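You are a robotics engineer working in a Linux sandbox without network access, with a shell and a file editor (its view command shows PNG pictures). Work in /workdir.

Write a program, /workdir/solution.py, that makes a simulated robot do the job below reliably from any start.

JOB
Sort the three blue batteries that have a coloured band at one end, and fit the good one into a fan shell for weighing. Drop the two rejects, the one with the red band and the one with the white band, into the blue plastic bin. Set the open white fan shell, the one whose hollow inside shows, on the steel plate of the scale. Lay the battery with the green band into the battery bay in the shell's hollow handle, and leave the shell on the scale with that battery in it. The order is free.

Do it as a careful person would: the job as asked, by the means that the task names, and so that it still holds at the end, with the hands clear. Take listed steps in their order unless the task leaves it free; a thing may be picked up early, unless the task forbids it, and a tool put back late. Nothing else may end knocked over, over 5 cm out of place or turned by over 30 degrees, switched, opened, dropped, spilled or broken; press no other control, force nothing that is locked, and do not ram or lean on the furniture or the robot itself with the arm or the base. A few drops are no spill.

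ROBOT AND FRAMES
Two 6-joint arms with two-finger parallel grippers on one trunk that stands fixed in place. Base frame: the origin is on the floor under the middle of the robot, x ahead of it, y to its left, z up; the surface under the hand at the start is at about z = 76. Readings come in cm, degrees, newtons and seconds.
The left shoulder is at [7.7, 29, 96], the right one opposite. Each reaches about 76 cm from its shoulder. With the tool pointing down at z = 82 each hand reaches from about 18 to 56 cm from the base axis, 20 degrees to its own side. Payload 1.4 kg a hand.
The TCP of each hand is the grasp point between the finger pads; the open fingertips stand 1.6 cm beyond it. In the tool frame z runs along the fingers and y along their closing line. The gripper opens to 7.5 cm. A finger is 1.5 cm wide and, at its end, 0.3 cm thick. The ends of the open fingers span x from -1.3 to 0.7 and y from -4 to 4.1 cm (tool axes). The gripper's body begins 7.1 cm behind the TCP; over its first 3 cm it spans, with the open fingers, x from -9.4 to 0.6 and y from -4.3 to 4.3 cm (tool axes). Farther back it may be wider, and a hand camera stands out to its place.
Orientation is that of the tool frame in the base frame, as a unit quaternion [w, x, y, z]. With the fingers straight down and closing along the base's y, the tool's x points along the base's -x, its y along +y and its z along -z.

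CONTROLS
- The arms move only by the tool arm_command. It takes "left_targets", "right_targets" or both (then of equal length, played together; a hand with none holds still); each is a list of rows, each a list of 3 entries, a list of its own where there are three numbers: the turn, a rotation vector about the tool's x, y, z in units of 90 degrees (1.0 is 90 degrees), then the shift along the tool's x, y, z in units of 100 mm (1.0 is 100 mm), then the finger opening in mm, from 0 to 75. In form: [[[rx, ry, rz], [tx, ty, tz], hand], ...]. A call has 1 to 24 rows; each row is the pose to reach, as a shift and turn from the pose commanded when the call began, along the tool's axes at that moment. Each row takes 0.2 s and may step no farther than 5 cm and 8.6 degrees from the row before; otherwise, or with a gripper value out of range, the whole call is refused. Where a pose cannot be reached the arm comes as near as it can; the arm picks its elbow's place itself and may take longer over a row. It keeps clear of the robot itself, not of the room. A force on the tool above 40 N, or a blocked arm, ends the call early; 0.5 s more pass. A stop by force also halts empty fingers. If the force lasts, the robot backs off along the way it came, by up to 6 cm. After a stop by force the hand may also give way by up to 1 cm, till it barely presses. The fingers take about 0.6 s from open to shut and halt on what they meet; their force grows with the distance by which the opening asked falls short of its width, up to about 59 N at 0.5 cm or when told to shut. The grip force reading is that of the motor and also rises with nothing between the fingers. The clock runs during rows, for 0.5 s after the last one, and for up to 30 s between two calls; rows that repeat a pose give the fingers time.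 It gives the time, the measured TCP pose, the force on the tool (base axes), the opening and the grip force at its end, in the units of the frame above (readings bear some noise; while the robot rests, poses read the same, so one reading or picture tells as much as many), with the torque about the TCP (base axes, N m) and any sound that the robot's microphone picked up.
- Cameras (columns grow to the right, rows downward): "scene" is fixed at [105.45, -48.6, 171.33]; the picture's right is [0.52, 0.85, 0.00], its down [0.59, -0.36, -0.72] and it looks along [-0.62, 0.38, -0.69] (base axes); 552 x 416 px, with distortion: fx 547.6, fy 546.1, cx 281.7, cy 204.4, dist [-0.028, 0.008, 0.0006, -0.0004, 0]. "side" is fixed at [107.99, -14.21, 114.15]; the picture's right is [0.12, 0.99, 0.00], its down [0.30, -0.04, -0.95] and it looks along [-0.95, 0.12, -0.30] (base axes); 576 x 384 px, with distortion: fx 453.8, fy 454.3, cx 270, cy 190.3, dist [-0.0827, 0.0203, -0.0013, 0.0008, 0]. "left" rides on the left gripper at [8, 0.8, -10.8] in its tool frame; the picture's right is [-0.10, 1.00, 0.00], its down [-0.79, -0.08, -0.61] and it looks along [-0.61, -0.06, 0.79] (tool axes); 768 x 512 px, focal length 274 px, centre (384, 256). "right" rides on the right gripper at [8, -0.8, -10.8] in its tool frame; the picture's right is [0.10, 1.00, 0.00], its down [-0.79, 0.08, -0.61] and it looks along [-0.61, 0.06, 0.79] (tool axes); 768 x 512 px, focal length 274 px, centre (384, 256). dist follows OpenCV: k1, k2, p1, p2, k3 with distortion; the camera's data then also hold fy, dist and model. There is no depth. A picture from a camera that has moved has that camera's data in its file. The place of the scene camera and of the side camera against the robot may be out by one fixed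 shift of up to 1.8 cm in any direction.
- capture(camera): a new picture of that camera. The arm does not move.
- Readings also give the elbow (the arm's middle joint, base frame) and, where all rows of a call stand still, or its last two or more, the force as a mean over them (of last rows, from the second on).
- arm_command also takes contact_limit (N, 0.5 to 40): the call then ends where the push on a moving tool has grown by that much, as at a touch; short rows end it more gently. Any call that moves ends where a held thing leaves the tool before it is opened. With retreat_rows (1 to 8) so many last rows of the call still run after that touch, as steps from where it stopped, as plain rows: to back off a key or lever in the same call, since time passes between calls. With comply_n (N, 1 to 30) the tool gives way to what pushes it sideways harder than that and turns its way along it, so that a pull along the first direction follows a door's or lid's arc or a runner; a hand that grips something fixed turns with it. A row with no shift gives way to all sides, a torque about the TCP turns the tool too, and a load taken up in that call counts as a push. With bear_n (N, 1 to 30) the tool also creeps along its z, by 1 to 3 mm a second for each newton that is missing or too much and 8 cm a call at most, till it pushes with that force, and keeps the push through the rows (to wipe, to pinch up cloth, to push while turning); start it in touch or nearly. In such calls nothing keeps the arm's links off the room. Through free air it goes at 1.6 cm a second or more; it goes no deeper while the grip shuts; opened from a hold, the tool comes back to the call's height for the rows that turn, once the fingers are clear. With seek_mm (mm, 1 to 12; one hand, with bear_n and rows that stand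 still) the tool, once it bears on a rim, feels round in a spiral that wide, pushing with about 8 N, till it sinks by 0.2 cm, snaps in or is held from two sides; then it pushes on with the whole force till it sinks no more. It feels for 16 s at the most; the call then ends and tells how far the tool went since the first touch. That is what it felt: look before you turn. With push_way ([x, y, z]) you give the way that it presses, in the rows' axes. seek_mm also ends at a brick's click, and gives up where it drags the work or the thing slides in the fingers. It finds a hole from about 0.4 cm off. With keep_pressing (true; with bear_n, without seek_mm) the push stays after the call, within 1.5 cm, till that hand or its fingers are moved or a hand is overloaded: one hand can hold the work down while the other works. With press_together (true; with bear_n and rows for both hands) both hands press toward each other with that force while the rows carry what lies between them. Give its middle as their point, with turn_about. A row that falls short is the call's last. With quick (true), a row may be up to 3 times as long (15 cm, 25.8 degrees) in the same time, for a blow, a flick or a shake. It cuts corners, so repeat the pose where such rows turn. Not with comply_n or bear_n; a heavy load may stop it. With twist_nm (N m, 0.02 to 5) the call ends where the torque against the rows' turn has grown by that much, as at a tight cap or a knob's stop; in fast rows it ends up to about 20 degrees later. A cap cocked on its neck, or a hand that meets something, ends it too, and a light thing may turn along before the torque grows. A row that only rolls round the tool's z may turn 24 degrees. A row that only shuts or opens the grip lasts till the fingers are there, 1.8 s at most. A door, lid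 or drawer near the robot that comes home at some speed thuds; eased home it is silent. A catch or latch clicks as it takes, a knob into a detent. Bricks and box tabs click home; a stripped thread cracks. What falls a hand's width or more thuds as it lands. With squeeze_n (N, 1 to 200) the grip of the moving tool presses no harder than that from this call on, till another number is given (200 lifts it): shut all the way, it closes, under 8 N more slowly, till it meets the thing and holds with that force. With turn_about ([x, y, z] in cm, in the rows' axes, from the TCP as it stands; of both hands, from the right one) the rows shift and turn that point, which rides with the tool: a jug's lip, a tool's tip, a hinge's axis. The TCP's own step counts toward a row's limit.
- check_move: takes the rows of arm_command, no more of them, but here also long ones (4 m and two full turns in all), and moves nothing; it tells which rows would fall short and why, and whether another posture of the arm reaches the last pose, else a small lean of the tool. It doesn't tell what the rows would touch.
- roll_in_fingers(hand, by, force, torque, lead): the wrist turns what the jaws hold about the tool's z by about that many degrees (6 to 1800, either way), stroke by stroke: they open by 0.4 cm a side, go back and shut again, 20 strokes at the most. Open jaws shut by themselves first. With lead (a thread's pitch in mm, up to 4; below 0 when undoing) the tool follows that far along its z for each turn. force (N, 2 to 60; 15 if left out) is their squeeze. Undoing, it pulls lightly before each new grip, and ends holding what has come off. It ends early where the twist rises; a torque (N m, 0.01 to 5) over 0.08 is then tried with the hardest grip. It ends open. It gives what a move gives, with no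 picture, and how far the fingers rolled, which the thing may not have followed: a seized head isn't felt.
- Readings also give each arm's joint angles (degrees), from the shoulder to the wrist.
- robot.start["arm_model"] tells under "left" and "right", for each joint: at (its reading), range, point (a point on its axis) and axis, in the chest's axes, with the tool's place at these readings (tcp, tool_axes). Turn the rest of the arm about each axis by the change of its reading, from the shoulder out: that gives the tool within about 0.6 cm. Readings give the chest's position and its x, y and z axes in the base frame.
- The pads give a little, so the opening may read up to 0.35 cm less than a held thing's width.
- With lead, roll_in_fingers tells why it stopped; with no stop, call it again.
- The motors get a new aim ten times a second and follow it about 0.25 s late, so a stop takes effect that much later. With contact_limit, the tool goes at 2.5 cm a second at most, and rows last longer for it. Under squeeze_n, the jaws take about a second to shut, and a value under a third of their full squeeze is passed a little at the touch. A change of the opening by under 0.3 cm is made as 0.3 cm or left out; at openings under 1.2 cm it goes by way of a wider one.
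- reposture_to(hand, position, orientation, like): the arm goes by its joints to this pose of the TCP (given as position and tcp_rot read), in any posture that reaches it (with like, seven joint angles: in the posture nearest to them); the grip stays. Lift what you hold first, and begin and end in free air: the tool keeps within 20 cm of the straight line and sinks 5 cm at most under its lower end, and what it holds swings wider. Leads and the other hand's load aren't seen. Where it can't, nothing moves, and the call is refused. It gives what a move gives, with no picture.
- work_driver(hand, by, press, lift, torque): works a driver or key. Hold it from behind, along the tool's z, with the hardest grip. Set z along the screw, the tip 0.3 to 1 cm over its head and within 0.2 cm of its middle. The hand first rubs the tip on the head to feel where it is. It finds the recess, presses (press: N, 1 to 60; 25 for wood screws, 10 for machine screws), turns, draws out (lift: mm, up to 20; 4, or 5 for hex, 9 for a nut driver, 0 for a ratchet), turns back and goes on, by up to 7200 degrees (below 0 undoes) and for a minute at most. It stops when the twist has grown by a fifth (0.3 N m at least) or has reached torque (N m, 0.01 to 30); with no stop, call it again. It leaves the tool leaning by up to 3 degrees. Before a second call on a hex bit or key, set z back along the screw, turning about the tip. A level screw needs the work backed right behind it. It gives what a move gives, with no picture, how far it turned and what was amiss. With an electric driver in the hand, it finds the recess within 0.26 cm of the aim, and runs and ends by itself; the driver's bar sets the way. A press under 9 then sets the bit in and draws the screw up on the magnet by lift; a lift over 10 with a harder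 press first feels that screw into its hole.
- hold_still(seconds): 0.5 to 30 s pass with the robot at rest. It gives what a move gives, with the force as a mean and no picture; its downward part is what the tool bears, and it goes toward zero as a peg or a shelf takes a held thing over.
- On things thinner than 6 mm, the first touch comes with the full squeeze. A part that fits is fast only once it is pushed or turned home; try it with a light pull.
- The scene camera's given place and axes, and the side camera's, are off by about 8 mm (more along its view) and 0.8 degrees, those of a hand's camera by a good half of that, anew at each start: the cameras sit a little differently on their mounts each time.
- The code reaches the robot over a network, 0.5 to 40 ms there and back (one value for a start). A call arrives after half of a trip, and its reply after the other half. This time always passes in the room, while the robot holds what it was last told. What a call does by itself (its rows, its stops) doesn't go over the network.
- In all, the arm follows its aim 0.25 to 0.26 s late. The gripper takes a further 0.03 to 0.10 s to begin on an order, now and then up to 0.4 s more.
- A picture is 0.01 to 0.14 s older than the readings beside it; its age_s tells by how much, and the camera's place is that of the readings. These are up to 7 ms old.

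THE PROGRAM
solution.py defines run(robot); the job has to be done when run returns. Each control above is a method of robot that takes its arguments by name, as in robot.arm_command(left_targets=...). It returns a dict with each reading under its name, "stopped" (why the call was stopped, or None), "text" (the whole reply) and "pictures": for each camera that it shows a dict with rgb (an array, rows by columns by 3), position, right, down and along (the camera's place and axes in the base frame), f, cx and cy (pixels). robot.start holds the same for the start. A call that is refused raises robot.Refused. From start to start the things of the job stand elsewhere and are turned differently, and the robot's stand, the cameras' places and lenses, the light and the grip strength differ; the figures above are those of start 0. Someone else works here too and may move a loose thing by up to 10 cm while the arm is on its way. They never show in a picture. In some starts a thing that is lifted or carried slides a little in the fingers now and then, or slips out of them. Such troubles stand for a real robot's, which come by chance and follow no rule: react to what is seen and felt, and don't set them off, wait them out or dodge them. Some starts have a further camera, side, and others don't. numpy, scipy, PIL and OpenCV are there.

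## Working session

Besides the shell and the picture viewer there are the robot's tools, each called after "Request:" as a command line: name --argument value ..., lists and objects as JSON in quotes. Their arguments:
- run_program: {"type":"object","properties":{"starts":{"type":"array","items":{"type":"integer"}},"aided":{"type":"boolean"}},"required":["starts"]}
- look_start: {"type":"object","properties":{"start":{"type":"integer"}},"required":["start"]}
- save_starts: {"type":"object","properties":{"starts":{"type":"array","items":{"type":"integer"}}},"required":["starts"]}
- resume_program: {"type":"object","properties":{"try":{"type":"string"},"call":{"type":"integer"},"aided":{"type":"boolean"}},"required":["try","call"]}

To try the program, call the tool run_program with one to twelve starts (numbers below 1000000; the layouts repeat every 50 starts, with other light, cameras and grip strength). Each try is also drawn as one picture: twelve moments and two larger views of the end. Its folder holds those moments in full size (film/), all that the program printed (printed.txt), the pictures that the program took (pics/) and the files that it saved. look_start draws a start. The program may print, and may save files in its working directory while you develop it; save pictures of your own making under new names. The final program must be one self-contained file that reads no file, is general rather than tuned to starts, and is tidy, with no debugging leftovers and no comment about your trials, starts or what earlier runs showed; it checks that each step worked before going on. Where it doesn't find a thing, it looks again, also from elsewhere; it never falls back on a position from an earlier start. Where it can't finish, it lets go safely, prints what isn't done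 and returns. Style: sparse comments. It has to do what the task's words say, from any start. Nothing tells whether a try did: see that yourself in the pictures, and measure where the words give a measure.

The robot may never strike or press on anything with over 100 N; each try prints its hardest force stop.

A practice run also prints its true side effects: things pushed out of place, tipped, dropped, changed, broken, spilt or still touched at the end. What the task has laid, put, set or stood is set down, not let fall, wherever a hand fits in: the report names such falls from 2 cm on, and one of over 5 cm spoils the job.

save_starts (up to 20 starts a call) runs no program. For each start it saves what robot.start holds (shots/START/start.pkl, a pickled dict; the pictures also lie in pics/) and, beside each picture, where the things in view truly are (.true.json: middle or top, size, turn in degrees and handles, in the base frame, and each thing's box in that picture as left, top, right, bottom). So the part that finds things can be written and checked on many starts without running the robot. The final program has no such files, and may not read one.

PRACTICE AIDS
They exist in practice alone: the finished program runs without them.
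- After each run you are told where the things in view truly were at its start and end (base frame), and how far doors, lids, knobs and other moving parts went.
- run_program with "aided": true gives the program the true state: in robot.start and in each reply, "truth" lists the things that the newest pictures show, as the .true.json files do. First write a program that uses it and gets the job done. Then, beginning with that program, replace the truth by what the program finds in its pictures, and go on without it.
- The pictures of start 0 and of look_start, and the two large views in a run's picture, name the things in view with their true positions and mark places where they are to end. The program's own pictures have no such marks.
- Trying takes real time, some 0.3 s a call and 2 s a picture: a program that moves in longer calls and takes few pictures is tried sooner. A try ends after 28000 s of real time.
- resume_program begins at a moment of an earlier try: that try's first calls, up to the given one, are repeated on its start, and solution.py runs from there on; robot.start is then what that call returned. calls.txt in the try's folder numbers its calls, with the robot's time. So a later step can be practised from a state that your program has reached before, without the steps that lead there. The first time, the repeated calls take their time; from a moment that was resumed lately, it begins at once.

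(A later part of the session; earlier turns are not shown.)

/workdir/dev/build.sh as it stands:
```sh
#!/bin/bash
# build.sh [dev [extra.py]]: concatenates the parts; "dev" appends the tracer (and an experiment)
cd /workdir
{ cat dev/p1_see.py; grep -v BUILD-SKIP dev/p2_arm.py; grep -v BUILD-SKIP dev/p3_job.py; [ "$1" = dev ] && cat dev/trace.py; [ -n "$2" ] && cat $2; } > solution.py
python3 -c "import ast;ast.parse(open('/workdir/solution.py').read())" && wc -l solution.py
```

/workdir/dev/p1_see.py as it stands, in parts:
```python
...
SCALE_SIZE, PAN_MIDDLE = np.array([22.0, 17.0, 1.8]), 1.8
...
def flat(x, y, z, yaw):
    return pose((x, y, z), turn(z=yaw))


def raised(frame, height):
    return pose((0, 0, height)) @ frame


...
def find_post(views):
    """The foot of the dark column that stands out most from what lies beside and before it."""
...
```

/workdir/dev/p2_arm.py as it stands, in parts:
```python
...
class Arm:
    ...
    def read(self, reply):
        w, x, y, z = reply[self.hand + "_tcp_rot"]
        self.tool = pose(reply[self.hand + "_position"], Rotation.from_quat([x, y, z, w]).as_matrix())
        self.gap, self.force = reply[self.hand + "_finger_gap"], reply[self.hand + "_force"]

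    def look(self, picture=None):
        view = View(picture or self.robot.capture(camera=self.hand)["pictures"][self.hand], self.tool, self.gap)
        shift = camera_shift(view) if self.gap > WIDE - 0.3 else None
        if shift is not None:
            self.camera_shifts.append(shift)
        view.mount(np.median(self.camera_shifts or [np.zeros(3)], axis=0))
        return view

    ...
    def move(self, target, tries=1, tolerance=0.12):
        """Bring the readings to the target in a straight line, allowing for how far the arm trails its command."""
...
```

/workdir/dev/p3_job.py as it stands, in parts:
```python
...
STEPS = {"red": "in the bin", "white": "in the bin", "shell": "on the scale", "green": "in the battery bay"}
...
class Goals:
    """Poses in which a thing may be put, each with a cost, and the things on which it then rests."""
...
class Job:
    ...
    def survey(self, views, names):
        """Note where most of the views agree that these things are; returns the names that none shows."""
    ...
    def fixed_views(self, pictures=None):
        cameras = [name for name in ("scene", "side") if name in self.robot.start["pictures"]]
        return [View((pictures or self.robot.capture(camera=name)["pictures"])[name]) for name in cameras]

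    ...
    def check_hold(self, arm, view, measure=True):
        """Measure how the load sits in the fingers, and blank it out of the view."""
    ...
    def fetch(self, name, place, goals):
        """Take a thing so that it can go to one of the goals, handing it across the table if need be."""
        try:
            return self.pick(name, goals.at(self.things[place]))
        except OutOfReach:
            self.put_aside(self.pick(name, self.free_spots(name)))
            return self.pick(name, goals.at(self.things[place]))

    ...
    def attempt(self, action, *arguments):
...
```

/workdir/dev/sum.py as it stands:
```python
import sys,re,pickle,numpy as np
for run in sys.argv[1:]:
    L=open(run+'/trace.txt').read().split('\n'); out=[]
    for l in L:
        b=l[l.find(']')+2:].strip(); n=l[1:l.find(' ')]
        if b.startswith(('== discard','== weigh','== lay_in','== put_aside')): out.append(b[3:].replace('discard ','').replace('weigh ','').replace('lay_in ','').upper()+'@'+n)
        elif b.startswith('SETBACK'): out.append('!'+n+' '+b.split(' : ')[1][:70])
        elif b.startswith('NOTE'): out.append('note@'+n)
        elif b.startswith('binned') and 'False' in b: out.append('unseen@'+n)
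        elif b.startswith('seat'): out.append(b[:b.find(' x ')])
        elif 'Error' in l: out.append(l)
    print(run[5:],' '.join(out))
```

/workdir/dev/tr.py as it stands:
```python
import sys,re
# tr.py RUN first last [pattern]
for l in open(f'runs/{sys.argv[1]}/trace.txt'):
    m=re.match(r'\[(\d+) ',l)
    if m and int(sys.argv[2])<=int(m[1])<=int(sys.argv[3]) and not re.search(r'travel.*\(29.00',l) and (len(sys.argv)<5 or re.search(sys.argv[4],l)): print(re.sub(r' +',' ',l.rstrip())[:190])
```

Request:
run_program --starts '[67,50,51,52,53,66,68,69,71,72,74,76]' --aided true

```text
start 67: the program ran to its end; ended at 182 s after 148 calls; force stops 0; side effects: none; picture: runs/020_start67/film.png
truly, at the start (base frame, cm): red-ringed battery middle [54.6, 7.8, 76.9], turned 62.0 degrees; parts bin middle [44.4, 25.4, 79.3], turned 88.0 degrees; white-ringed battery middle [31.7, 7.2, 76.9], turned -45.0 degrees; fan shell middle [63.6, 1.0, 77.3], turned -100.0 degrees; bench scale pan top [47.8, -22.0, 77.8], turned -90.0 degrees; green-ringed battery middle [43.0, -0.3, 76.9], turned -44.0 degrees; battery bay top [64.3, 1.6, 76.2], turned -100.0 degrees; battery lead middle [29.4, -1.9, 73.2]; bench scale tare button middle [37.4, -27.5, 77.9], slid to -0.0 (shut 0.0, open 0.2); bench scale middle [46.0, -22.0, 76.9], turned -90.0 degrees; battery lead middle [52.1, -7.3, 76.2]; battery lead middle [59.6, 19.1, 76.2]; fan wheel middle [62.9, -5.9, 77.2], turned to -0.0 degrees (shut 0.0, open 360.0)
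truly, at the end (base frame, cm): red-ringed battery middle [44.4, 25.3, 77.3], turned 2.0 degrees; parts bin middle [44.4, 25.4, 79.3], turned 88.0 degrees; white-ringed battery middle [42.6, 28.0, 77.3], turned 0.0 degrees; fan shell middle [47.6, -22.3, 79.1], turned -75.0 degrees; bench scale pan top [47.8, -22.0, 77.8], turned -90.0 degrees; green-ringed battery middle [47.8, -21.1, 78.9], turned 108.0 degrees; battery bay top [47.9, -21.5, 78.0], turned -75.0 degrees; bench scale tare button middle [37.4, -27.5, 77.9], slid to -0.0 (shut 0.0, open 0.2); coiled-lead battery middle [44.6, -51.1, 77.3], turned 180.0 degrees; coiled-lead battery middle [46.1, -49.0, 77.3], turned 0.0 degrees; coiled-lead battery middle [43.7, -53.1, 77.3], turned 0.0 degrees; small carton middle [43.5, -55.5, 79.8], turned -88.0 degrees; battery lead middle [52.2, 27.0, 82.6]; fan wheel middle [49.9, -28.9, 79.0], turned to -0.2 degrees (shut 0.0, open 360.0); coiled-lead battery middle [45.8, -55.2, 77.3], turned 180.0 degrees; coiled-lead battery middle [44.9, -57.2, 77.3], turned 0.0 degrees
truly, parts that move: bench scale tare button slides from 0 (shut) to 2 (open) mm: -0 at the start, -0 to -0 on the way, -0 at the end; fan wheel turns from 0 (shut) to 360 (open) degrees: -0 at the start, -0.2 to -0 on the way, -0.2 at the end

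start 50: the program ran to its end; ended at 218 s after 132 calls; force stops 0; side effects: none; picture: runs/020_start50/film.png
truly, at the start (base frame, cm): red-ringed battery middle [26.7, 11.9, 76.9], turned -147.0 degrees; parts bin middle [46.2, 17.7, 79.3], turned 7.0 degrees; white-ringed battery middle [30.8, -7.1, 76.9], turned -138.0 degrees; fan shell middle [51.5, -4.1, 77.3], turned -116.0 degrees; bench scale pan top [37.8, -27.0, 77.8], turned -90.0 degrees; green-ringed battery middle [38.8, -6.2, 76.9], turned -160.0 degrees; battery bay top [52.3, -3.8, 76.2], turned -116.0 degrees; battery lead middle [28.4, -10.1, 77.0]; red-ringed battery plug middle [20.8, 4.9, 76.8], turned 58.0 degrees; white-ringed battery plug middle [25.2, -16.9, 76.2], turned 62.0 degrees; battery lead middle [22.2, -16.6, 76.2]; battery lead middle [16.8, 4.6, 75.3]; bench scale middle [36.0, -27.0, 76.9], turned -90.0 degrees; bench scale tare button middle [27.4, -32.5, 77.9], slid to -0.0 (shut 0.0, open 0.2); fan wheel middle [49.0, -10.6, 77.2], turned to -0.0 degrees (shut 0.0, open 360.0)
truly, at the end (base frame, cm): red-ringed battery middle [47.2, 15.8, 77.3], turned -50.0 degrees; parts bin middle [46.2, 17.7, 79.3], turned 7.0 degrees; white-ringed battery middle [47.6, 19.3, 77.3], turned -61.0 degrees; fan shell middle [38.1, -27.0, 79.1], turned 100.0 degrees; bench scale pan top [37.8, -27.0, 77.8], turned -90.0 degrees; green-ringed battery middle [37.9, -27.8, 78.9], turned -81.0 degrees; battery bay top [37.6, -27.8, 78.0], turned 100.0 degrees; battery lead middle [38.1, -38.1, 78.4]; bench scale tare button middle [27.4, -32.5, 77.9], slid to -0.0 (shut 0.0, open 0.2); coiled-lead battery middle [36.1, -54.0, 77.3], turned 0.0 degrees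; bench scale middle [36.0, -27.0, 76.9], turned -90.0 degrees; coiled-lead battery middle [34.6, -56.1, 77.3], turned 180.0 degrees; coiled-lead battery middle [33.7, -58.1, 77.3], turned 0.0 degrees; small carton middle [33.5, -60.5, 79.8], turned -88.0 degrees; fan wheel middle [36.4, -20.2, 79.0], turned to -0.4 degrees (shut 0.0, open 360.0); coiled-lead battery middle [35.8, -60.2, 77.3], turned 180.0 degrees
truly, parts that move: bench scale tare button slides from 0 (shut) to 2 (open) mm: -0 at the start, -0 to -0 on the way, -0 at the end; fan wheel turns from 0 (shut) to 360 (open) degrees: -0 at the start, -0.4 to -0 on the way, -0.4 at the end
setback: a lead lies across the white-banded battery
setback: the right arm stopped: stopped in row 3 (right hand): the held thing left the tool; the commanded pose is now the measured one

start 51: the program ran to its end; ended at 154 s after 119 calls; force stops 0; side effects: none; picture: runs/020_start51/film.png
truly, at the start (base frame, cm): red-ringed battery middle [47.6, 7.6, 76.9], turned -47.0 degrees; parts bin middle [46.1, 23.0, 79.3], turned 169.0 degrees; white-ringed battery middle [35.1, 9.6, 76.9], turned -168.0 degrees; fan shell middle [58.5, -18.3, 77.3], turned 82.0 degrees; bench scale pan top [42.8, -27.0, 77.8], turned -90.0 degrees; green-ringed battery middle [39.5, -2.5, 76.9], turned -8.0 degrees; battery bay top [57.9, -19.0, 76.2], turned 82.0 degrees; battery lead middle [22.9, 5.8, 75.6]; bench scale tare button middle [32.4, -32.5, 77.9], slid to -0.0 (shut 0.0, open 0.2); bench scale middle [41.0, -27.0, 76.9], turned -90.0 degrees; battery lead middle [50.9, -2.8, 76.2]; battery lead middle [56.5, -1.0, 76.3]; fan wheel middle [59.0, -11.4, 77.2], turned to 0.0 degrees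 (shut 0.0, open 360.0)
truly, at the end (base frame, cm): red-ringed battery middle [46.7, 31.9, 77.3], turned 104.0 degrees; parts bin middle [46.0, 31.9, 79.3], turned 169.0 degrees; white-ringed battery middle [44.6, 32.2, 77.3], turned 102.0 degrees; fan shell middle [42.9, -27.2, 79.1], turned 99.0 degrees; bench scale pan top [42.8, -27.0, 77.8], turned -90.0 degrees; green-ringed battery middle [42.5, -28.2, 78.9], turned -76.0 degrees; battery bay top [42.5, -28.0, 78.0], turned 99.0 degrees; battery lead middle [42.1, 40.9, 82.9]; battery lead middle [41.0, 40.7, 80.7]; bench scale tare button middle [32.4, -32.5, 77.9], slid to -0.0 (shut 0.0, open 0.2); battery lead middle [46.6, -39.2, 79.0]; bench scale middle [41.0, -27.0, 76.9], turned -90.0 degrees; coiled-lead battery middle [41.1, -54.0, 77.3], turned 0.0 degrees; coiled-lead battery middle [39.6, -56.1, 77.3], turned 180.0 degrees; coiled-lead battery middle [38.7, -58.1, 77.3], turned 0.0 degrees; fan wheel middle [41.3, -20.4, 79.0], turned to 0.2 degrees (shut 0.0, open 360.0)
truly, parts that move: bench scale tare button slides from 0 (shut) to 2 (open) mm: -0 at the start, -0 to -0 on the way, -0 at the end; fan wheel turns from 0 (shut) to 360 (open) degrees: 0 at the start, 0 to 0.2 on the way, 0.2 at the end

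start 52: the program ran to its end; ended at 185 s after 128 calls; force stops 0; side effects: none; picture: runs/020_start52/film.png
truly, at the start (base frame, cm): red-ringed battery middle [44.8, -0.1, 76.9], turned -54.0 degrees; parts bin middle [43.7, 27.7, 79.3], turned -68.0 degrees; white-ringed battery middle [35.6, -2.3, 76.9], turned 146.0 degrees; fan shell middle [57.8, -6.9, 77.4], turned 73.0 degrees; bench scale pan top [42.8, -27.0, 77.8], turned -90.0 degrees; green-ringed battery middle [34.5, -12.1, 76.9], turned 120.0 degrees; battery bay top [57.0, -7.4, 76.3], turned 73.0 degrees; white-ringed battery plug middle [24.6, 0.7, 76.5], turned -12.0 degrees; battery lead middle [24.2, 3.7, 75.8]; battery lead middle [27.9, -2.7, 76.2]; bench scale middle [41.0, -27.0, 76.9], turned -90.0 degrees; bench scale tare button middle [32.4, -32.5, 77.9], slid to -0.0 (shut 0.0, open 0.2); battery lead middle [50.7, -10.3, 76.4]; fan wheel middle [59.2, -0.1, 77.2], turned to 0.0 degrees (shut 0.0, open 360.0)
truly, at the end (base frame, cm): red-ringed battery middle [41.5, 26.5, 77.3], turned -50.0 degrees; parts bin middle [43.7, 27.7, 79.3], turned -68.0 degrees; white-ringed battery middle [43.4, 27.9, 78.3], turned -101.0 degrees; fan shell middle [43.2, -26.9, 79.1], turned 90.0 degrees; bench scale pan top [42.8, -27.0, 77.8], turned -90.0 degrees; green-ringed battery middle [42.8, -27.9, 78.9], turned -88.0 degrees; battery bay top [42.6, -27.6, 78.0], turned 90.0 degrees; bench scale tare button middle [32.4, -32.5, 77.9], slid to -0.0 (shut 0.0, open 0.2); battery lead middle [45.3, -38.8, 79.8]; battery lead middle [41.1, 18.9, 85.9]; coiled-lead battery middle [41.1, -54.0, 77.3], turned 0.0 degrees; bench scale middle [41.0, -27.0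, 76.9], turned -90.0 degrees; coiled-lead battery middle [39.6, -56.1, 77.3], turned 180.0 degrees; coiled-lead battery middle [38.7, -58.1, 77.3], turned 0.0 degrees; white-ringed battery plug middle [42.7, 19.0, 83.5], turned 115.0 degrees; battery lead middle [47.0, 22.5, 83.3]
truly, parts that move: bench scale tare button slides from 0 (shut) to 2 (open) mm: -0 at the start, -0 to -0 on the way, -0 at the end; fan wheel turns from 0 (shut) to 360 (open) degrees: 0 at the start, 0 to 0 on the way, 0 at the end

start 53: the program ran to its end; ended at 164 s after 128 calls; force stops 0; side effects: none; picture: runs/020_start53/film.png
truly, at the start (base frame, cm): red-ringed battery middle [43.9, 13.2, 76.9], turned 28.0 degrees; parts bin middle [47.8, 25.3, 79.4], turned 104.0 degrees; white-ringed battery middle [34.5, 13.4, 76.9], turned -109.0 degrees; fan shell middle [59.3, -1.4, 77.3], turned -92.0 degrees; bench scale pan top [42.8, -22.0, 77.8], turned -90.0 degrees; green-ringed battery middle [49.5, 6.4, 76.9], turned 171.0 degrees; battery bay top [59.8, -0.8, 76.2], turned -92.0 degrees; battery lead middle [31.6, 0.9, 76.2]; battery lead middle [38.1, 6.9, 76.2]; battery lead middle [47.6, 18.5, 78.6]; bench scale tare button middle [32.4, -27.5, 77.9], slid to -0.0 (shut 0.0, open 0.2); bench scale middle [41.0, -22.0, 76.9], turned -90.0 degrees; fan wheel middle [59.6, -8.4, 77.2], turned to -0.0 degrees (shut 0.0, open 360.0)
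truly, at the end (base frame, cm): red-ringed battery middle [48.1, 25.2, 77.5], turned 27.0 degrees; parts bin middle [47.8, 25.3, 79.4], turned 103.0 degrees; white-ringed battery middle [45.5, 26.7, 78.3], turned -11.0 degrees; fan shell middle [43.5, -21.9, 79.1], turned -81.0 degrees; bench scale pan top [42.8, -22.0, 77.8], turned -90.0 degrees; green-ringed battery middle [43.9, -21.5, 78.9], turned 103.0 degrees; battery bay top [43.9, -21.1, 78.0], turned -81.0 degrees; bench scale tare button middle [32.4, -27.5, 77.9], slid to -0.0 (shut 0.0, open 0.2); coiled-lead battery middle [41.1, -49.0, 77.3], turned 0.0 degrees; coiled-lead battery middle [39.6, -51.1, 77.3], turned 180.0 degrees; coiled-lead battery middle [38.7, -53.1, 77.3], turned 0.0 degrees; small carton middle [38.5, -55.5, 79.8], turned -88.0 degrees; fan wheel middle [45.1, -28.7, 79.0], turned to 1.2 degrees (shut 0.0, open 360.0); coiled-lead battery middle [40.8, -55.2, 77.3], turned 180.0 degrees; coiled-lead battery middle [39.9, -57.2, 77.3], turned 0.0 degrees; coiled-lead battery middle [38.4, -59.3, 77.3], turned 180.0 degrees
truly, parts that move: bench scale tare button slides from 0 (shut) to 2 (open) mm: -0 at the start, -0 to -0 on the way, -0 at the end; fan wheel turns from 0 (shut) to 360 (open) degrees: -0 at the start, -0 to 1.3 on the way, 1.2 at the end

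start 66: the program ran to its end; ended at 206 s after 153 calls; force stops 0; side effects: none; picture: runs/020_start66/film.png
truly, at the start (base frame, cm): red-ringed battery middle [43.2, 2.9, 76.9], turned -65.0 degrees; parts bin middle [38.8, 22.1, 79.3], turned 136.0 degrees; white-ringed battery middle [23.7, 3.5, 76.9], turned 142.0 degrees; fan shell middle [50.3, -8.9, 77.3], turned -2.0 degrees; bench scale pan top [37.8, -27.0, 77.8], turned -90.0 degrees; green-ringed battery middle [24.2, -9.9, 76.9], turned -19.0 degrees; battery bay top [49.6, -8.3, 76.2], turned -2.0 degrees; battery lead middle [35.4, -12.4, 76.2]; bench scale middle [36.0, -27.0, 76.9], turned -90.0 degrees; bench scale tare button middle [27.4, -32.5, 77.9], slid to -0.0 (shut 0.0, open 0.2); battery lead middle [50.5, -6.3, 78.7]; fan wheel middle [57.3, -8.6, 77.2], turned to 0.0 degrees (shut 0.0, open 360.0); battery lead middle [14.1, 10.0, 71.7]
truly, at the end (base frame, cm): red-ringed battery middle [38.9, 21.3, 77.3], turned 8.0 degrees; parts bin middle [38.8, 22.1, 79.3], turned 136.0 degrees; white-ringed battery middle [38.8, 24.1, 77.3], turned -177.0 degrees; fan shell middle [37.9, -27.1, 79.1], turned 100.0 degrees; bench scale pan top [37.8, -27.0, 77.8], turned -90.0 degrees; green-ringed battery middle [37.6, -28.2, 78.9], turned -76.0 degrees; battery bay top [37.5, -27.9, 78.0], turned 100.0 degrees; battery lead middle [34.7, -37.6, 80.0]; bench scale tare button middle [27.4, -32.5, 77.9], slid to -0.0 (shut 0.0, open 0.2); battery lead middle [30.3, 19.3, 82.8]; bench scale middle [36.0, -27.0, 76.9], turned -90.0 degrees; coiled-lead battery middle [36.1, -54.0, 77.3], turned 0.0 degrees; coiled-lead battery middle [34.6, -56.1, 77.3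], turned 180.0 degrees; coiled-lead battery middle [33.7, -58.1, 77.3], turned 0.0 degrees; fan wheel middle [36.2, -20.3, 79.0], turned to 0.6 degrees (shut 0.0, open 360.0); small carton middle [33.5, -60.5, 79.8], turned -88.0 degrees
truly, parts that move: bench scale tare button slides from 0 (shut) to 2 (open) mm: -0 at the start, -0 to -0 on the way, -0 at the end; fan wheel turns from 0 (shut) to 360 (open) degrees: 0 at the start, 0 to 0.6 on the way, 0.6 at the end
setback: the right arm stopped: stopped in row 7 (right hand): the held thing left the tool; the commanded pose is now the measured one

start 68: the program ran to its end; ended at 160 s after 114 calls; force stops 0; side effects: none; picture: runs/020_start68/film.png
truly, at the start (base frame, cm): red-ringed battery middle [34.1, 8.4, 76.9], turned 177.0 degrees; parts bin middle [47.8, 20.6, 79.3], turned 111.0 degrees; white-ringed battery middle [37.6, 0.1, 76.9], turned -149.0 degrees; fan shell middle [54.8, -1.8, 77.3], turned -23.0 degrees; bench scale pan top [42.8, -27.0, 77.8], turned -90.0 degrees; green-ringed battery middle [43.8, -13.0, 76.9], turned -175.0 degrees; battery bay top [54.3, -1.0, 76.2], turned -23.0 degrees; battery lead middle [27.3, -7.7, 76.2]; battery lead middle [21.8, 8.4, 75.2]; battery lead middle [32.6, -15.3, 76.2]; bench scale tare button middle [32.4, -32.5, 77.9], slid to -0.0 (shut 0.0, open 0.2); bench scale middle [41.0, -27.0, 76.9], turned -90.0 degrees; fan wheel middle [61.4, -4.0, 77.2], turned to 0.0 degrees (shut 0.0, open 360.0)
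truly, at the end (base frame, cm): red-ringed battery middle [47.3, 19.4, 77.3], turned -124.0 degrees; parts bin middle [47.8, 20.6, 79.3], turned 111.0 degrees; white-ringed battery middle [45.2, 22.4, 77.3], turned 22.0 degrees; fan shell middle [43.4, -27.3, 79.1], turned -80.0 degrees; bench scale pan top [42.8, -27.0, 77.8], turned -90.0 degrees; green-ringed battery middle [43.6, -26.6, 78.9], turned 100.0 degrees; battery bay top [43.8, -26.5, 78.0], turned -80.0 degrees; bench scale tare button middle [32.4, -32.5, 77.9], slid to -0.0 (shut 0.0, open 0.2); fan wheel middle [45.1, -34.0, 79.0], turned to -0.2 degrees (shut 0.0, open 360.0); bench scale middle [41.0, -27.0, 76.9], turned -90.0 degrees; coiled-lead battery middle [39.6, -56.1, 77.3], turned 180.0 degrees; coiled-lead battery middle [38.7, -58.1, 77.3], turned 0.0 degrees; small carton middle [38.5, -60.5, 79.8], turned -88.0 degrees; coiled-lead battery middle [40.8, -60.2, 77.3], turned 180.0 degrees; coiled-lead battery middle [39.9, -62.2, 77.3], turned 0.0 degrees; battery lead middle [40.7, -15.0, 79.5]
truly, parts that move: bench scale tare button slides from 0 (shut) to 2 (open) mm: -0 at the start, -0 to -0 on the way, -0 at the end; fan wheel turns from 0 (shut) to 360 (open) degrees: 0 at the start, -0.2 to 0 on the way, -0.2 at the end

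start 69: the program ran to its end; ended at 230 s after 179 calls; force stops 0; side effects: none; picture: runs/020_start69/film.png
truly, at the start (base frame, cm): red-ringed battery middle [22.2, 16.8, 76.9], turned -2.0 degrees; parts bin middle [41.8, 33.2, 79.3], turned -108.0 degrees; white-ringed battery middle [26.7, 8.9, 76.9], turned 25.0 degrees; fan shell middle [47.9, 6.2, 77.3], turned -100.0 degrees; bench scale pan top [37.8, -17.0, 77.8], turned -90.0 degrees; green-ringed battery middle [38.3, -1.2, 76.9], turned -138.0 degrees; battery bay top [48.6, 6.8, 76.2], turned -100.0 degrees; battery lead middle [30.8, -9.8, 76.2]; battery lead middle [34.6, 17.0, 76.3]; battery lead middle [37.7, 15.5, 76.3]; bench scale tare button middle [27.4, -22.5, 77.9], slid to -0.0 (shut 0.0, open 0.2); bench scale middle [36.0, -17.0, 76.9], turned -90.0 degrees; fan wheel middle [47.3, -0.7, 77.2], turned to 0.0 degrees (shut 0.0, open 360.0)
truly, at the end (base frame, cm): red-ringed battery middle [39.1, 33.2, 77.3], turned -30.0 degrees; parts bin middle [41.8, 33.2, 79.3], turned -108.0 degrees; white-ringed battery middle [42.7, 33.3, 77.3], turned -39.0 degrees; fan shell middle [38.6, -16.5, 79.1], turned -84.0 degrees; bench scale pan top [38.0, -16.7, 77.8], turned -93.0 degrees; green-ringed battery middle [39.1, -15.8, 78.9], turned 98.0 degrees; battery bay top [39.1, -15.8, 78.0], turned -84.0 degrees; coiled-lead battery middle [36.1, -44.0, 77.3], turned 0.0 degrees; coiled-lead battery middle [34.6, -46.1, 77.3], turned 180.0 degrees; coiled-lead battery middle [33.7, -48.1, 77.3], turned 0.0 degrees; small carton middle [33.5, -50.5, 79.8], turned -88.0 degrees; coiled-lead battery middle [35.8, -50.2, 77.3], turned 180.0 degrees; coiled-lead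 battery middle [34.9, -52.2, 77.3], turned 0.0 degrees; coiled-lead battery middle [33.4, -54.3, 77.3], turned 180.0 degrees; battery lead middle [46.6, 25.1, 82.8]; coiled-lead battery middle [36.1, -56.3, 77.3], turned 0.0 degrees
truly, parts that move: bench scale tare button slides from 0 (shut) to 2 (open) mm: -0 at the start, -0 to -0 on the way, -0 at the end; fan wheel turns from 0 (shut) to 360 (open) degrees: 0 at the start, 0 to 0.4 on the way, 0.3 at the end
setback: a lead lies across the red-banded battery
setback: a lead lies across the red-banded battery
setback: the right arm stopped: stopped in row 6 (right hand): the held thing left the tool; the commanded pose is now the measured one
the lead is caught under the scale
setback: a lead lies across the red-banded battery

start 71: the program ran to its end; ended at 179 s after 136 calls; force stops 0; side effects: none; picture: runs/020_start71/film.png
truly, at the start (base frame, cm): red-ringed battery middle [39.5, 24.9, 76.9], turned 59.0 degrees; parts bin middle [55.3, 28.4, 79.3], turned -85.0 degrees; white-ringed battery middle [33.8, 13.8, 76.9], turned 58.0 degrees; fan shell middle [54.5, 12.0, 77.3], turned 26.0 degrees; bench scale pan top [42.8, -17.0, 77.8], turned -90.0 degrees; green-ringed battery middle [40.5, 4.9, 76.9], turned 79.0 degrees; battery bay top [53.6, 12.2, 76.2], turned 26.0 degrees; battery lead middle [37.5, 25.6, 77.5]; battery lead middle [41.4, 16.3, 76.2]; bench scale tare button middle [32.4, -22.5, 77.9], slid to -0.0 (shut 0.0, open 0.2); bench scale middle [41.0, -17.0, 76.9], turned -90.0 degrees; battery lead middle [45.3, 35.8, 76.2]; fan wheel middle [60.5, 15.5, 77.2], turned to 0.0 degrees (shut 0.0, open 360.0)
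truly, at the end (base frame, cm): red-ringed battery middle [56.3, 27.2, 77.3], turned -34.0 degrees; parts bin middle [55.3, 28.4, 79.3], turned -85.0 degrees; white-ringed battery middle [58.6, 28.5, 78.7], turned -46.0 degrees; fan shell middle [43.1, -17.7, 79.1], turned -60.0 degrees; bench scale pan top [42.8, -17.0, 77.8], turned -90.0 degrees; green-ringed battery middle [42.9, -16.7, 79.1], turned 119.0 degrees; battery bay top [43.3, -16.8, 78.0], turned -60.0 degrees; coiled-lead battery middle [39.6, -46.1, 77.3], turned 180.0 degrees; coiled-lead battery middle [41.1, -44.0, 77.3], turned 0.0 degrees; coiled-lead battery middle [38.7, -48.1, 77.3], turned 0.0 degrees; small carton middle [38.5, -50.5, 79.8], turned -88.0 degrees; coiled-lead battery middle [40.8, -50.2, 77.3], turned 180.0 degrees; bench scale tare button middle [32.4, -22.5, 77.9], slid to -0.0 (shut 0.0, open 0.2); coiled-lead battery middle [39.9, -52.2, 77.3], turned 0.0 degrees; coiled-lead battery middle [38.4, -54.3, 77.3], turned 180.0 degrees; coiled-lead battery middle [41.1, -56.3, 77.3], turned 0.0 degrees
truly, parts that move: bench scale tare button slides from 0 (shut) to 2 (open) mm: -0 at the start, -0 to -0 on the way, -0 at the end; fan wheel turns from 0 (shut) to 360 (open) degrees: 0 at the start, -0.1 to 0.1 on the way, 0.1 at the end

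start 72: the program ran to its end; ended at 183 s after 115 calls; force stops 0; side effects: none; picture: runs/020_start72/film.png
truly, at the start (base frame, cm): red-ringed battery middle [51.2, 10.4, 76.9], turned -152.0 degrees; parts bin middle [52.2, 24.8, 79.4], turned -137.0 degrees; white-ringed battery middle [31.0, 4.8, 76.9], turned -50.0 degrees; fan shell middle [54.1, -6.1, 77.3], turned -123.0 degrees; bench scale pan top [42.8, -27.0, 77.8], turned -90.0 degrees; green-ringed battery middle [40.2, -9.3, 76.9], turned 114.0 degrees; battery bay top [54.9, -5.8, 76.2], turned -123.0 degrees; bench scale tare button middle [32.4, -32.5, 77.9], slid to -0.0 (shut 0.0, open 0.2); bench scale middle [41.0, -27.0, 76.9], turned -90.0 degrees; battery lead middle [40.2, -4.2, 76.2]; battery lead middle [36.4, 0.8, 76.6]; fan wheel middle [50.7, -12.2, 77.2], turned to 0.0 degrees (shut 0.0, open 360.0); battery lead middle [40.6, 4.0, 76.2]
truly, at the end (base frame, cm): red-ringed battery middle [51.2, 21.1, 77.3], turned 143.0 degrees; parts bin middle [52.1, 24.3, 79.3], turned -140.0 degrees; white-ringed battery middle [52.1, 25.2, 77.5], turned -79.0 degrees; fan shell middle [43.3, -27.0, 79.1], turned 100.0 degrees; bench scale pan top [42.8, -27.0, 77.8], turned -90.0 degrees; green-ringed battery middle [43.2, -28.0, 78.9], turned -80.0 degrees; battery bay top [42.9, -27.8, 78.0], turned 100.0 degrees; bench scale tare button middle [32.4, -32.5, 77.9], slid to -0.0 (shut 0.0, open 0.2); battery lead middle [44.5, -39.3, 79.6]; battery lead middle [41.9, 26.9, 80.9]; bench scale middle [41.0, -27.0, 76.9], turned -90.0 degrees; coiled-lead battery middle [41.1, -54.0, 77.3], turned 0.0 degrees; coiled-lead battery middle [39.6, -56.1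, 77.3], turned 180.0 degrees; coiled-lead battery middle [38.7, -58.1, 77.3], turned 0.0 degrees; small carton middle [38.5, -60.5, 79.8], turned -88.0 degrees; fan wheel middle [41.6, -20.3, 79.0], turned to 0.0 degrees (shut 0.0, open 360.0)
truly, parts that move: bench scale tare button slides from 0 (shut) to 2 (open) mm: -0 at the start, -0 to -0 on the way, -0 at the end; fan wheel turns from 0 (shut) to 360 (open) degrees: 0 at the start, 0 to 0 on the way, 0 at the end

start 74: the program ran to its end; ended at 172 s after 119 calls; force stops 0; side effects: none; picture: runs/020_start74/film.png
truly, at the start (base frame, cm): red-ringed battery middle [36.5, -0.4, 76.9], turned -80.0 degrees; parts bin middle [45.6, 23.6, 79.3], turned -47.0 degrees; white-ringed battery middle [31.1, -11.4, 76.9], turned 156.0 degrees; fan shell middle [51.1, 0.6, 77.3], turned 120.0 degrees; bench scale pan top [37.8, -27.0, 77.8], turned -90.0 degrees; green-ringed battery middle [42.9, -14.6, 76.9], turned 2.0 degrees; battery bay top [51.0, -0.3, 76.2], turned 120.0 degrees; bench scale middle [36.0, -27.0, 76.9], turned -90.0 degrees; bench scale tare button middle [27.4, -32.5, 77.9], slid to -0.0 (shut 0.0, open 0.2); white-ringed battery plug middle [19.8, -10.3, 76.1], turned -4.0 degrees; battery lead middle [40.3, -12.2, 76.7]; battery lead middle [18.9, -7.4, 75.7]; fan wheel middle [47.1, 6.3, 77.2], turned to -0.0 degrees (shut 0.0, open 360.0); battery lead middle [54.2, -13.0, 76.2]
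truly, at the end (base frame, cm): red-ringed battery middle [45.9, 23.0, 77.3], turned 6.0 degrees; parts bin middle [45.9, 23.1, 79.3], turned -43.0 degrees; white-ringed battery middle [46.3, 20.6, 78.4], turned 81.0 degrees; fan shell middle [38.0, -27.1, 79.1], turned -81.0 degrees; bench scale pan top [37.8, -27.0, 77.8], turned -90.0 degrees; green-ringed battery middle [38.2, -26.1, 79.1], turned 98.0 degrees; battery bay top [38.4, -26.3, 78.0], turned -81.0 degrees; bench scale tare button middle [27.4, -32.5, 77.9], slid to -0.0 (shut 0.0, open 0.2); fan wheel middle [39.7, -33.9, 79.0], turned to -0.2 degrees (shut 0.0, open 360.0); battery lead middle [46.5, 32.6, 82.5]; bench scale middle [36.0, -27.0, 76.9], turned -90.0 degrees; coiled-lead battery middle [36.1, -54.0, 77.3], turned 0.0 degrees; coiled-lead battery middle [34.6, -56.1, 77.3], turned 180.0 degrees; coiled-lead battery middle [33.7, -58.1, 77.3], turned 0.0 degrees; small carton middle [33.5, -60.5, 79.8], turned -88.0 degrees; coiled-lead battery middle [35.8, -60.2, 77.3], turned 180.0 degrees
truly, parts that move: bench scale tare button slides from 0 (shut) to 2 (open) mm: -0 at the start, -0 to -0 on the way, -0 at the end; fan wheel turns from 0 (shut) to 360 (open) degrees: -0 at the start, -0.2 to -0 on the way, -0.2 at the end

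start 76: the program ran to its end; ended at 172 s after 133 calls; force stops 0; side effects: none; picture: runs/020_start76/film.png
truly, at the start (base frame, cm): red-ringed battery middle [39.7, 12.5, 76.9], turned 153.0 degrees; parts bin middle [54.5, 14.3, 79.3], turned -100.0 degrees; white-ringed battery middle [38.8, -1.3, 76.9], turned 91.0 degrees; fan shell middle [60.0, -4.3, 77.3], turned 89.0 degrees; bench scale pan top [42.8, -27.0, 77.8], turned -90.0 degrees; green-ringed battery middle [36.8, -9.7, 76.9], turned -166.0 degrees; battery bay top [59.5, -5.0, 76.2], turned 89.0 degrees; battery lead middle [26.1, -13.7, 76.1]; bench scale tare button middle [32.4, -32.5, 77.9], slid to -0.0 (shut 0.0, open 0.2); bench scale middle [41.0, -27.0, 76.9], turned -90.0 degrees; battery lead middle [35.6, 10.6, 77.5]; battery lead middle [28.3, 17.4, 76.2]; fan wheel middle [59.6, 2.7, 77.2], turned to 0.0 degrees (shut 0.0, open 360.0)
truly, at the end (base frame, cm): red-ringed battery middle [54.3, 14.5, 79.1], turned 85.0 degrees; parts bin middle [54.5, 14.3, 79.3], turned -100.0 degrees; white-ringed battery middle [52.8, 14.3, 77.3], turned 47.0 degrees; fan shell middle [43.3, -27.1, 79.1], turned 100.0 degrees; bench scale pan top [42.8, -27.0, 77.8], turned -90.0 degrees; green-ringed battery middle [43.1, -28.3, 78.9], turned -78.0 degrees; battery bay top [42.9, -27.9, 78.0], turned 100.0 degrees; bench scale tare button middle [32.4, -32.5, 77.9], slid to -0.0 (shut 0.0, open 0.2); battery lead middle [46.5, -39.0, 78.1]; bench scale middle [41.0, -27.0, 76.9], turned -90.0 degrees; coiled-lead battery middle [39.6, -56.1, 77.3], turned 180.0 degrees; coiled-lead battery middle [38.7, -58.1, 77.3], turned 0.0 degrees; fan wheel middle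 [41.6, -20.4, 79.0], turned to 0.2 degrees (shut 0.0, open 360.0); small carton middle [38.5, -60.5, 79.8], turned -88.0 degrees; coiled-lead battery middle [40.8, -60.2, 77.3], turned 180.0 degrees; coiled-lead battery middle [39.9, -62.2, 77.3], turned 0.0 degrees
truly, parts that move: bench scale tare button slides from 0 (shut) to 2 (open) mm: -0 at the start, -0 to -0 on the way, -0 at the end; fan wheel turns from 0 (shut) to 360 (open) degrees: 0 at the start, 0 to 0.2 on the way, 0.2 at the end
setback: a lead lies across the red-banded battery
```

```bash
cd /workdir; python3 dev/sum.py runs/020_start*; for s in 50 66 69; do n=$(grep -m1 STOP runs/020_start$s/trace.txt | sed 's/^\[\([0-9]*\).*/\1/'); echo "--- $s $n"; python3 dev/tr.py 020_start$s $((n-9)) $((n+3)); done
```

```text
020_start50 RED@0 WHITE@28 !30 a lead lies across the white-banded battery SHELL@31 !44 the right arm stopped: stopped in row 3 (right hand): the held thing l SHELL@48 GREEN@76 seat [-0.07, 0.25, -0.08] WHITE@99
020_start51 RED@0 WHITE@30 SHELL@63 GREEN@91 seat [0.17, 0.0, 0.15] unseen@119 unseen@119 unseen@119 unseen@119
020_start52 RED@0 WHITE@36 SHELL@66 GREEN@93 seat [0.19, 0.13, 0.12] unseen@128 unseen@128
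020_start53 RED@0 WHITE@37 SHELL@66 GREEN@94 seat [-0.25, 0.03, 0.29]
020_start66 RED@0 WHITE@28 SHELL@53 !69 the right arm stopped: stopped in row 7 (right hand): the held thing l SHELL@73 GREEN@103 seat [0.2, 0.01, 0.34]
020_start67 RED@0 WHITE@31 SHELL@62 GREEN@94 seat [0.39, 0.05, 0.2]
020_start68 RED@0 WHITE@29 SHELL@57 GREEN@82 seat [-0.1, 0.23, 0.11]
020_start69 RED@0 !3 a lead lies across the red-banded battery WHITE@4 RED@32 !34 a lead lies across the red-banded battery SHELL@35 !51 the right arm stopped: stopped in row 6 (right hand): the held thing l SHELL@55 GREEN@85 seat [-0.06, -0.04, 0.17] RED@141 !144 a lead lies across the red-banded battery RED@145 unseen@179 unseen@179
020_start71 RED@0 WHITE@29 SHELL@64 GREEN@92 seat [0.33, 0.22, 0.19] unseen@136
020_start72 RED@0 WHITE@30 SHELL@56 GREEN@82 seat [0.1, 0.26, 0.21] unseen@115 unseen@115
020_start74 RED@0 WHITE@30 SHELL@59 GREEN@88 seat [0.19, 0.2, 0.33] unseen@119 unseen@119
020_start76 RED@0 !3 a lead lies across the red-banded battery WHITE@4 unseen@33 RED@38 unseen@66 SHELL@72 GREEN@105 seat [0.21, 0.17, -0.04] unseen@133 unseen@133
--- 50 44
[35 74s] sight shell (52.24 -4.94 75.62 y-116.7) sh 1.00 su 0.91 tilt [-3.9, 6.4] tool-in [2.94, -1.9, 11.52] TRUE [51.5, -4.1, 77.3] y-116.0 t0
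[35 74s] grasp shell right 7.5 (3.83 0.50 2.22 y1.1) lean 20 side -3 at (52.24 -4.94 75.62 y-116.7)
[36 76s] travel right (49.18 -11.14 86.28 y-115.6) lean 20 side -3 off [-0.0, 0.0, -0.4]
[37 76s] sight shell (46.42 -6.14 75.26 y-107.8) sh 1.00 su 0.85 tilt [-3.8, 5.5] tool-in [3.91, 4.16, 10.63] TRUE [45.9, -5.4, 77.3] y-107.0 t0
[37 76s] grasp shell right 7.5 (1.24 0.60 2.21 y-0.8) lean 15 side 3 at (46.42 -6.14 75.26 y-107.8)
[38 79s] move (46.80 -8.10 80.40 y-109.5) err [0.11, -0.34, 0.75] trail [-0.11, 0.33, -0.36] F [-1.4, -0.7, 1.2]
[39 79s] sight shell (46.33 -6.11 75.75 y-107.4) sh 1.00 su 0.90 tilt [-3.8, 6.0] tool-in [2.05, 1.25, 5.4] TRUE [45.9, -5.4, 77.3] y-107.0 t0
[41 81s] move (46.54 -7.51 78.16 y-109.2) err [0.18, 0.11, -0.04] trail [-0.41, 0.16, -0.62] F [-4.1, -2.3, 1.5]
[42 81s] sight shell (46.26 -6.12 75.78 y-107.4) sh 1.00 su 0.86 tilt [-3.9, 5.7] tool-in [1.08, 0.82, 2.34] TRUE [45.9, -5.4, 77.3] y-107.0 t0
[43 84s] grip 0 gap 5.11
[44 86s] STOP stopped in row 3 (right hand): the held thing left the tool; the commanded pose is now the measured one
[44 86s] SETBACK in move : the right arm stopped: stopped in row 3 (right hand): the held thing left the tool; the commanded pose is now the measured one
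[44 86s] == recover
[46 89s] grip 2.2199999999999998 gap 2.26
[47 91s] move (46.84 -8.90 86.85 y-109.3) err [-0.4, 0.02, -1.33] trail [0.38, 0.0, 1.33] F [6.1, 3.7, -1.0]
--- 66 69
[60 112s] move (51.05 -8.35 78.07 y176.4) err [0.16, -0.0, 0.02] trail [-0.11, -0.04, -0.58] F [-6.5, -2.5, 0.5]
[61 112s] sight shell (50.31 -8.83 75.74 y-3.2) sh 0.92 su 0.94 tilt [0.2, 0.1] tool-in [0.87, 0.53, 2.35] TRUE [50.3, -8.9, 77.3] y-2.0 t0
[63 114s] move (51.18 -8.37 77.92 y176.2) err [0.04, 0.08, 0.03] trail [-0.15, -0.22, -0.69] F [8.5, 5.2, 2.9]
[64 114s] sight shell (50.38 -8.92 75.76 y-3.3) sh 0.88 su 0.92 tilt [0.2, 0.0] tool-in [0.81, 0.68, 2.19] TRUE [50.3, -8.9, 77.3] y-2.0 t0
[65 118s] grip 0 gap 5.16
[67 120s] move (51.27 -8.38 81.37 y176.1) err [0.16, 0.06, 0.24] trail [0.52, 0.14, 0.87] F [-0.8, -0.7, -2.8]
[68 120s] hold shell [1.21, -0.66, 1.92] x-axis [-0.98, -0.0, 0.17] z [-0.17, 0.06, -0.98] gap 5.16 fit [0.77, 0.96] TRUE [50.5, -8.7, 80.9] y-2.0 t0
[68 120s] == bring scale
[69 122s] STOP stopped in row 7 (right hand): the held thing left the tool; the commanded pose is now the measured one
[69 122s] SETBACK in travel : the right arm stopped: stopped in row 7 (right hand): the held thing left the tool; the commanded pose is now the measured one
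[69 122s] == recover
[71 125s] grip 1.19 gap 1.2
[72 126s] move (45.23 -19.70 86.93 y135.7) err [-0.14, -0.07, -0.63] trail [0.12, 0.1, 0.62] F [-0.5, -0.3, -2.0]
--- 69 51
[42 77s] move (47.84 1.86 78.62 y-100.7) err [-0.08, -0.08, -0.11] trail [0.22, 0.07, -0.55] F [-5.4, -4.1, 0.2]
[43 77s] sight shell (48.07 5.91 75.98 y-101.6) sh 1.00 su 0.91 tilt [-0.8, 3.1] tool-in [4.1, 0.53, 2.53] TRUE [47.9, 6.2, 77.3] y-100.0 t0
[45 79s] move (47.70 1.99 78.39 y-100.5) err [0.14, 0.04, -0.11] trail [-0.25, -0.08, -0.43] F [2.0, 0.5, -0.3]
[46 79s] sight shell (47.94 6.03 76.00 y-101.4) sh 0.98 su 0.89 tilt [-0.8, 3.1] tool-in [3.94, 0.69, 2.28] TRUE [47.9, 6.2, 77.3] y-100.0 t0
[47 82s] grip 0 gap 5.46
[49 85s] move (47.65 1.85 81.62 y-100.6) err [0.23, 0.07, 0.13] trail [0.1, 0.41, 1.04] F [10.4, 7.2, -2.3]
[50 85s] hold shell [-3.17, 0.73, 3.33] x-axis [0.94, 0.0, -0.33] z [-0.33, -0.1, -0.94] gap 5.46 fit [0.9, 0.86] TRUE [48.0, 6.4, 80.8] y-100.0 t0
[50 85s] == bring scale
[51 88s] STOP stopped in row 6 (right hand): the held thing left the tool; the commanded pose is now the measured one
[51 88s] SETBACK in travel : the right arm stopped: stopped in row 6 (right hand): the held thing left the tool; the commanded pose is now the measured one
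[51 88s] == recover
[53 90s] grip 1.41 gap 1.4
[54 92s] move (45.34 -11.11 86.75 y-90.4) err [-0.14, -0.18, -0.73] trail [0.14, 0.15, 0.71] F [-1.4, 1.1, -3.0]
```

```bash
cd /workdir; cat > dev/x_shake.py <<'E'

def _run(robot):
    job=Job(robot); P=robot.start['pictures']
    views=job.fixed_views(P)+[a.look(P[a.hand]) for a in job.arms]
    job.things['post']=find_post(views); job.survey(views,['scale','bin',*STEPS])
    goals = Goals([(flat(PAN_MIDDLE, 0, SCALE_SIZE[2], head + yaw), abs(yaw - 7) / 30) for head, yaw in product((90, -90), range(-20, 31, 10))], on=("scale",))
    arm=job.fetch('shell','scale',goals)
    print('held',arm.gap,np.round(arm.hold[:3,3],2),np.round(arm.hold[:3,0],2),np.round(arm.hold[:3,2],2))
    arm.move(raised(arm.tool,1))
    for name,row in (('y',[[0,0,0],[0,.5,0]]),('x',[[0,0,0],[-.5,0,0]]),('z',[[0,0,0],[0,0,-.6]]),('roll',[[0,0,.25],[0,0,0]])):
        z=[[0,0,0],[0,0,0],0]
        r=robot.arm_command(**{arm.hand+'_targets':[row+[0],row+[0],z,z]*3},quick=True)
        arm.read(r)
        if r['stopped']: print(name,r['stopped']); return
        job.check_hold(arm,arm.look())
        print(name,arm.gap,r[arm.hand+'_finger_force'],np.round(arm.hold[:3,3],2),np.round(arm.hold[:3,0],2),np.round(arm.hold[:3,2],2))
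    job.attempt(job.recover)
E
dev/build.sh dev dev/x_shake.py
```

```text
1350 solution.py
```

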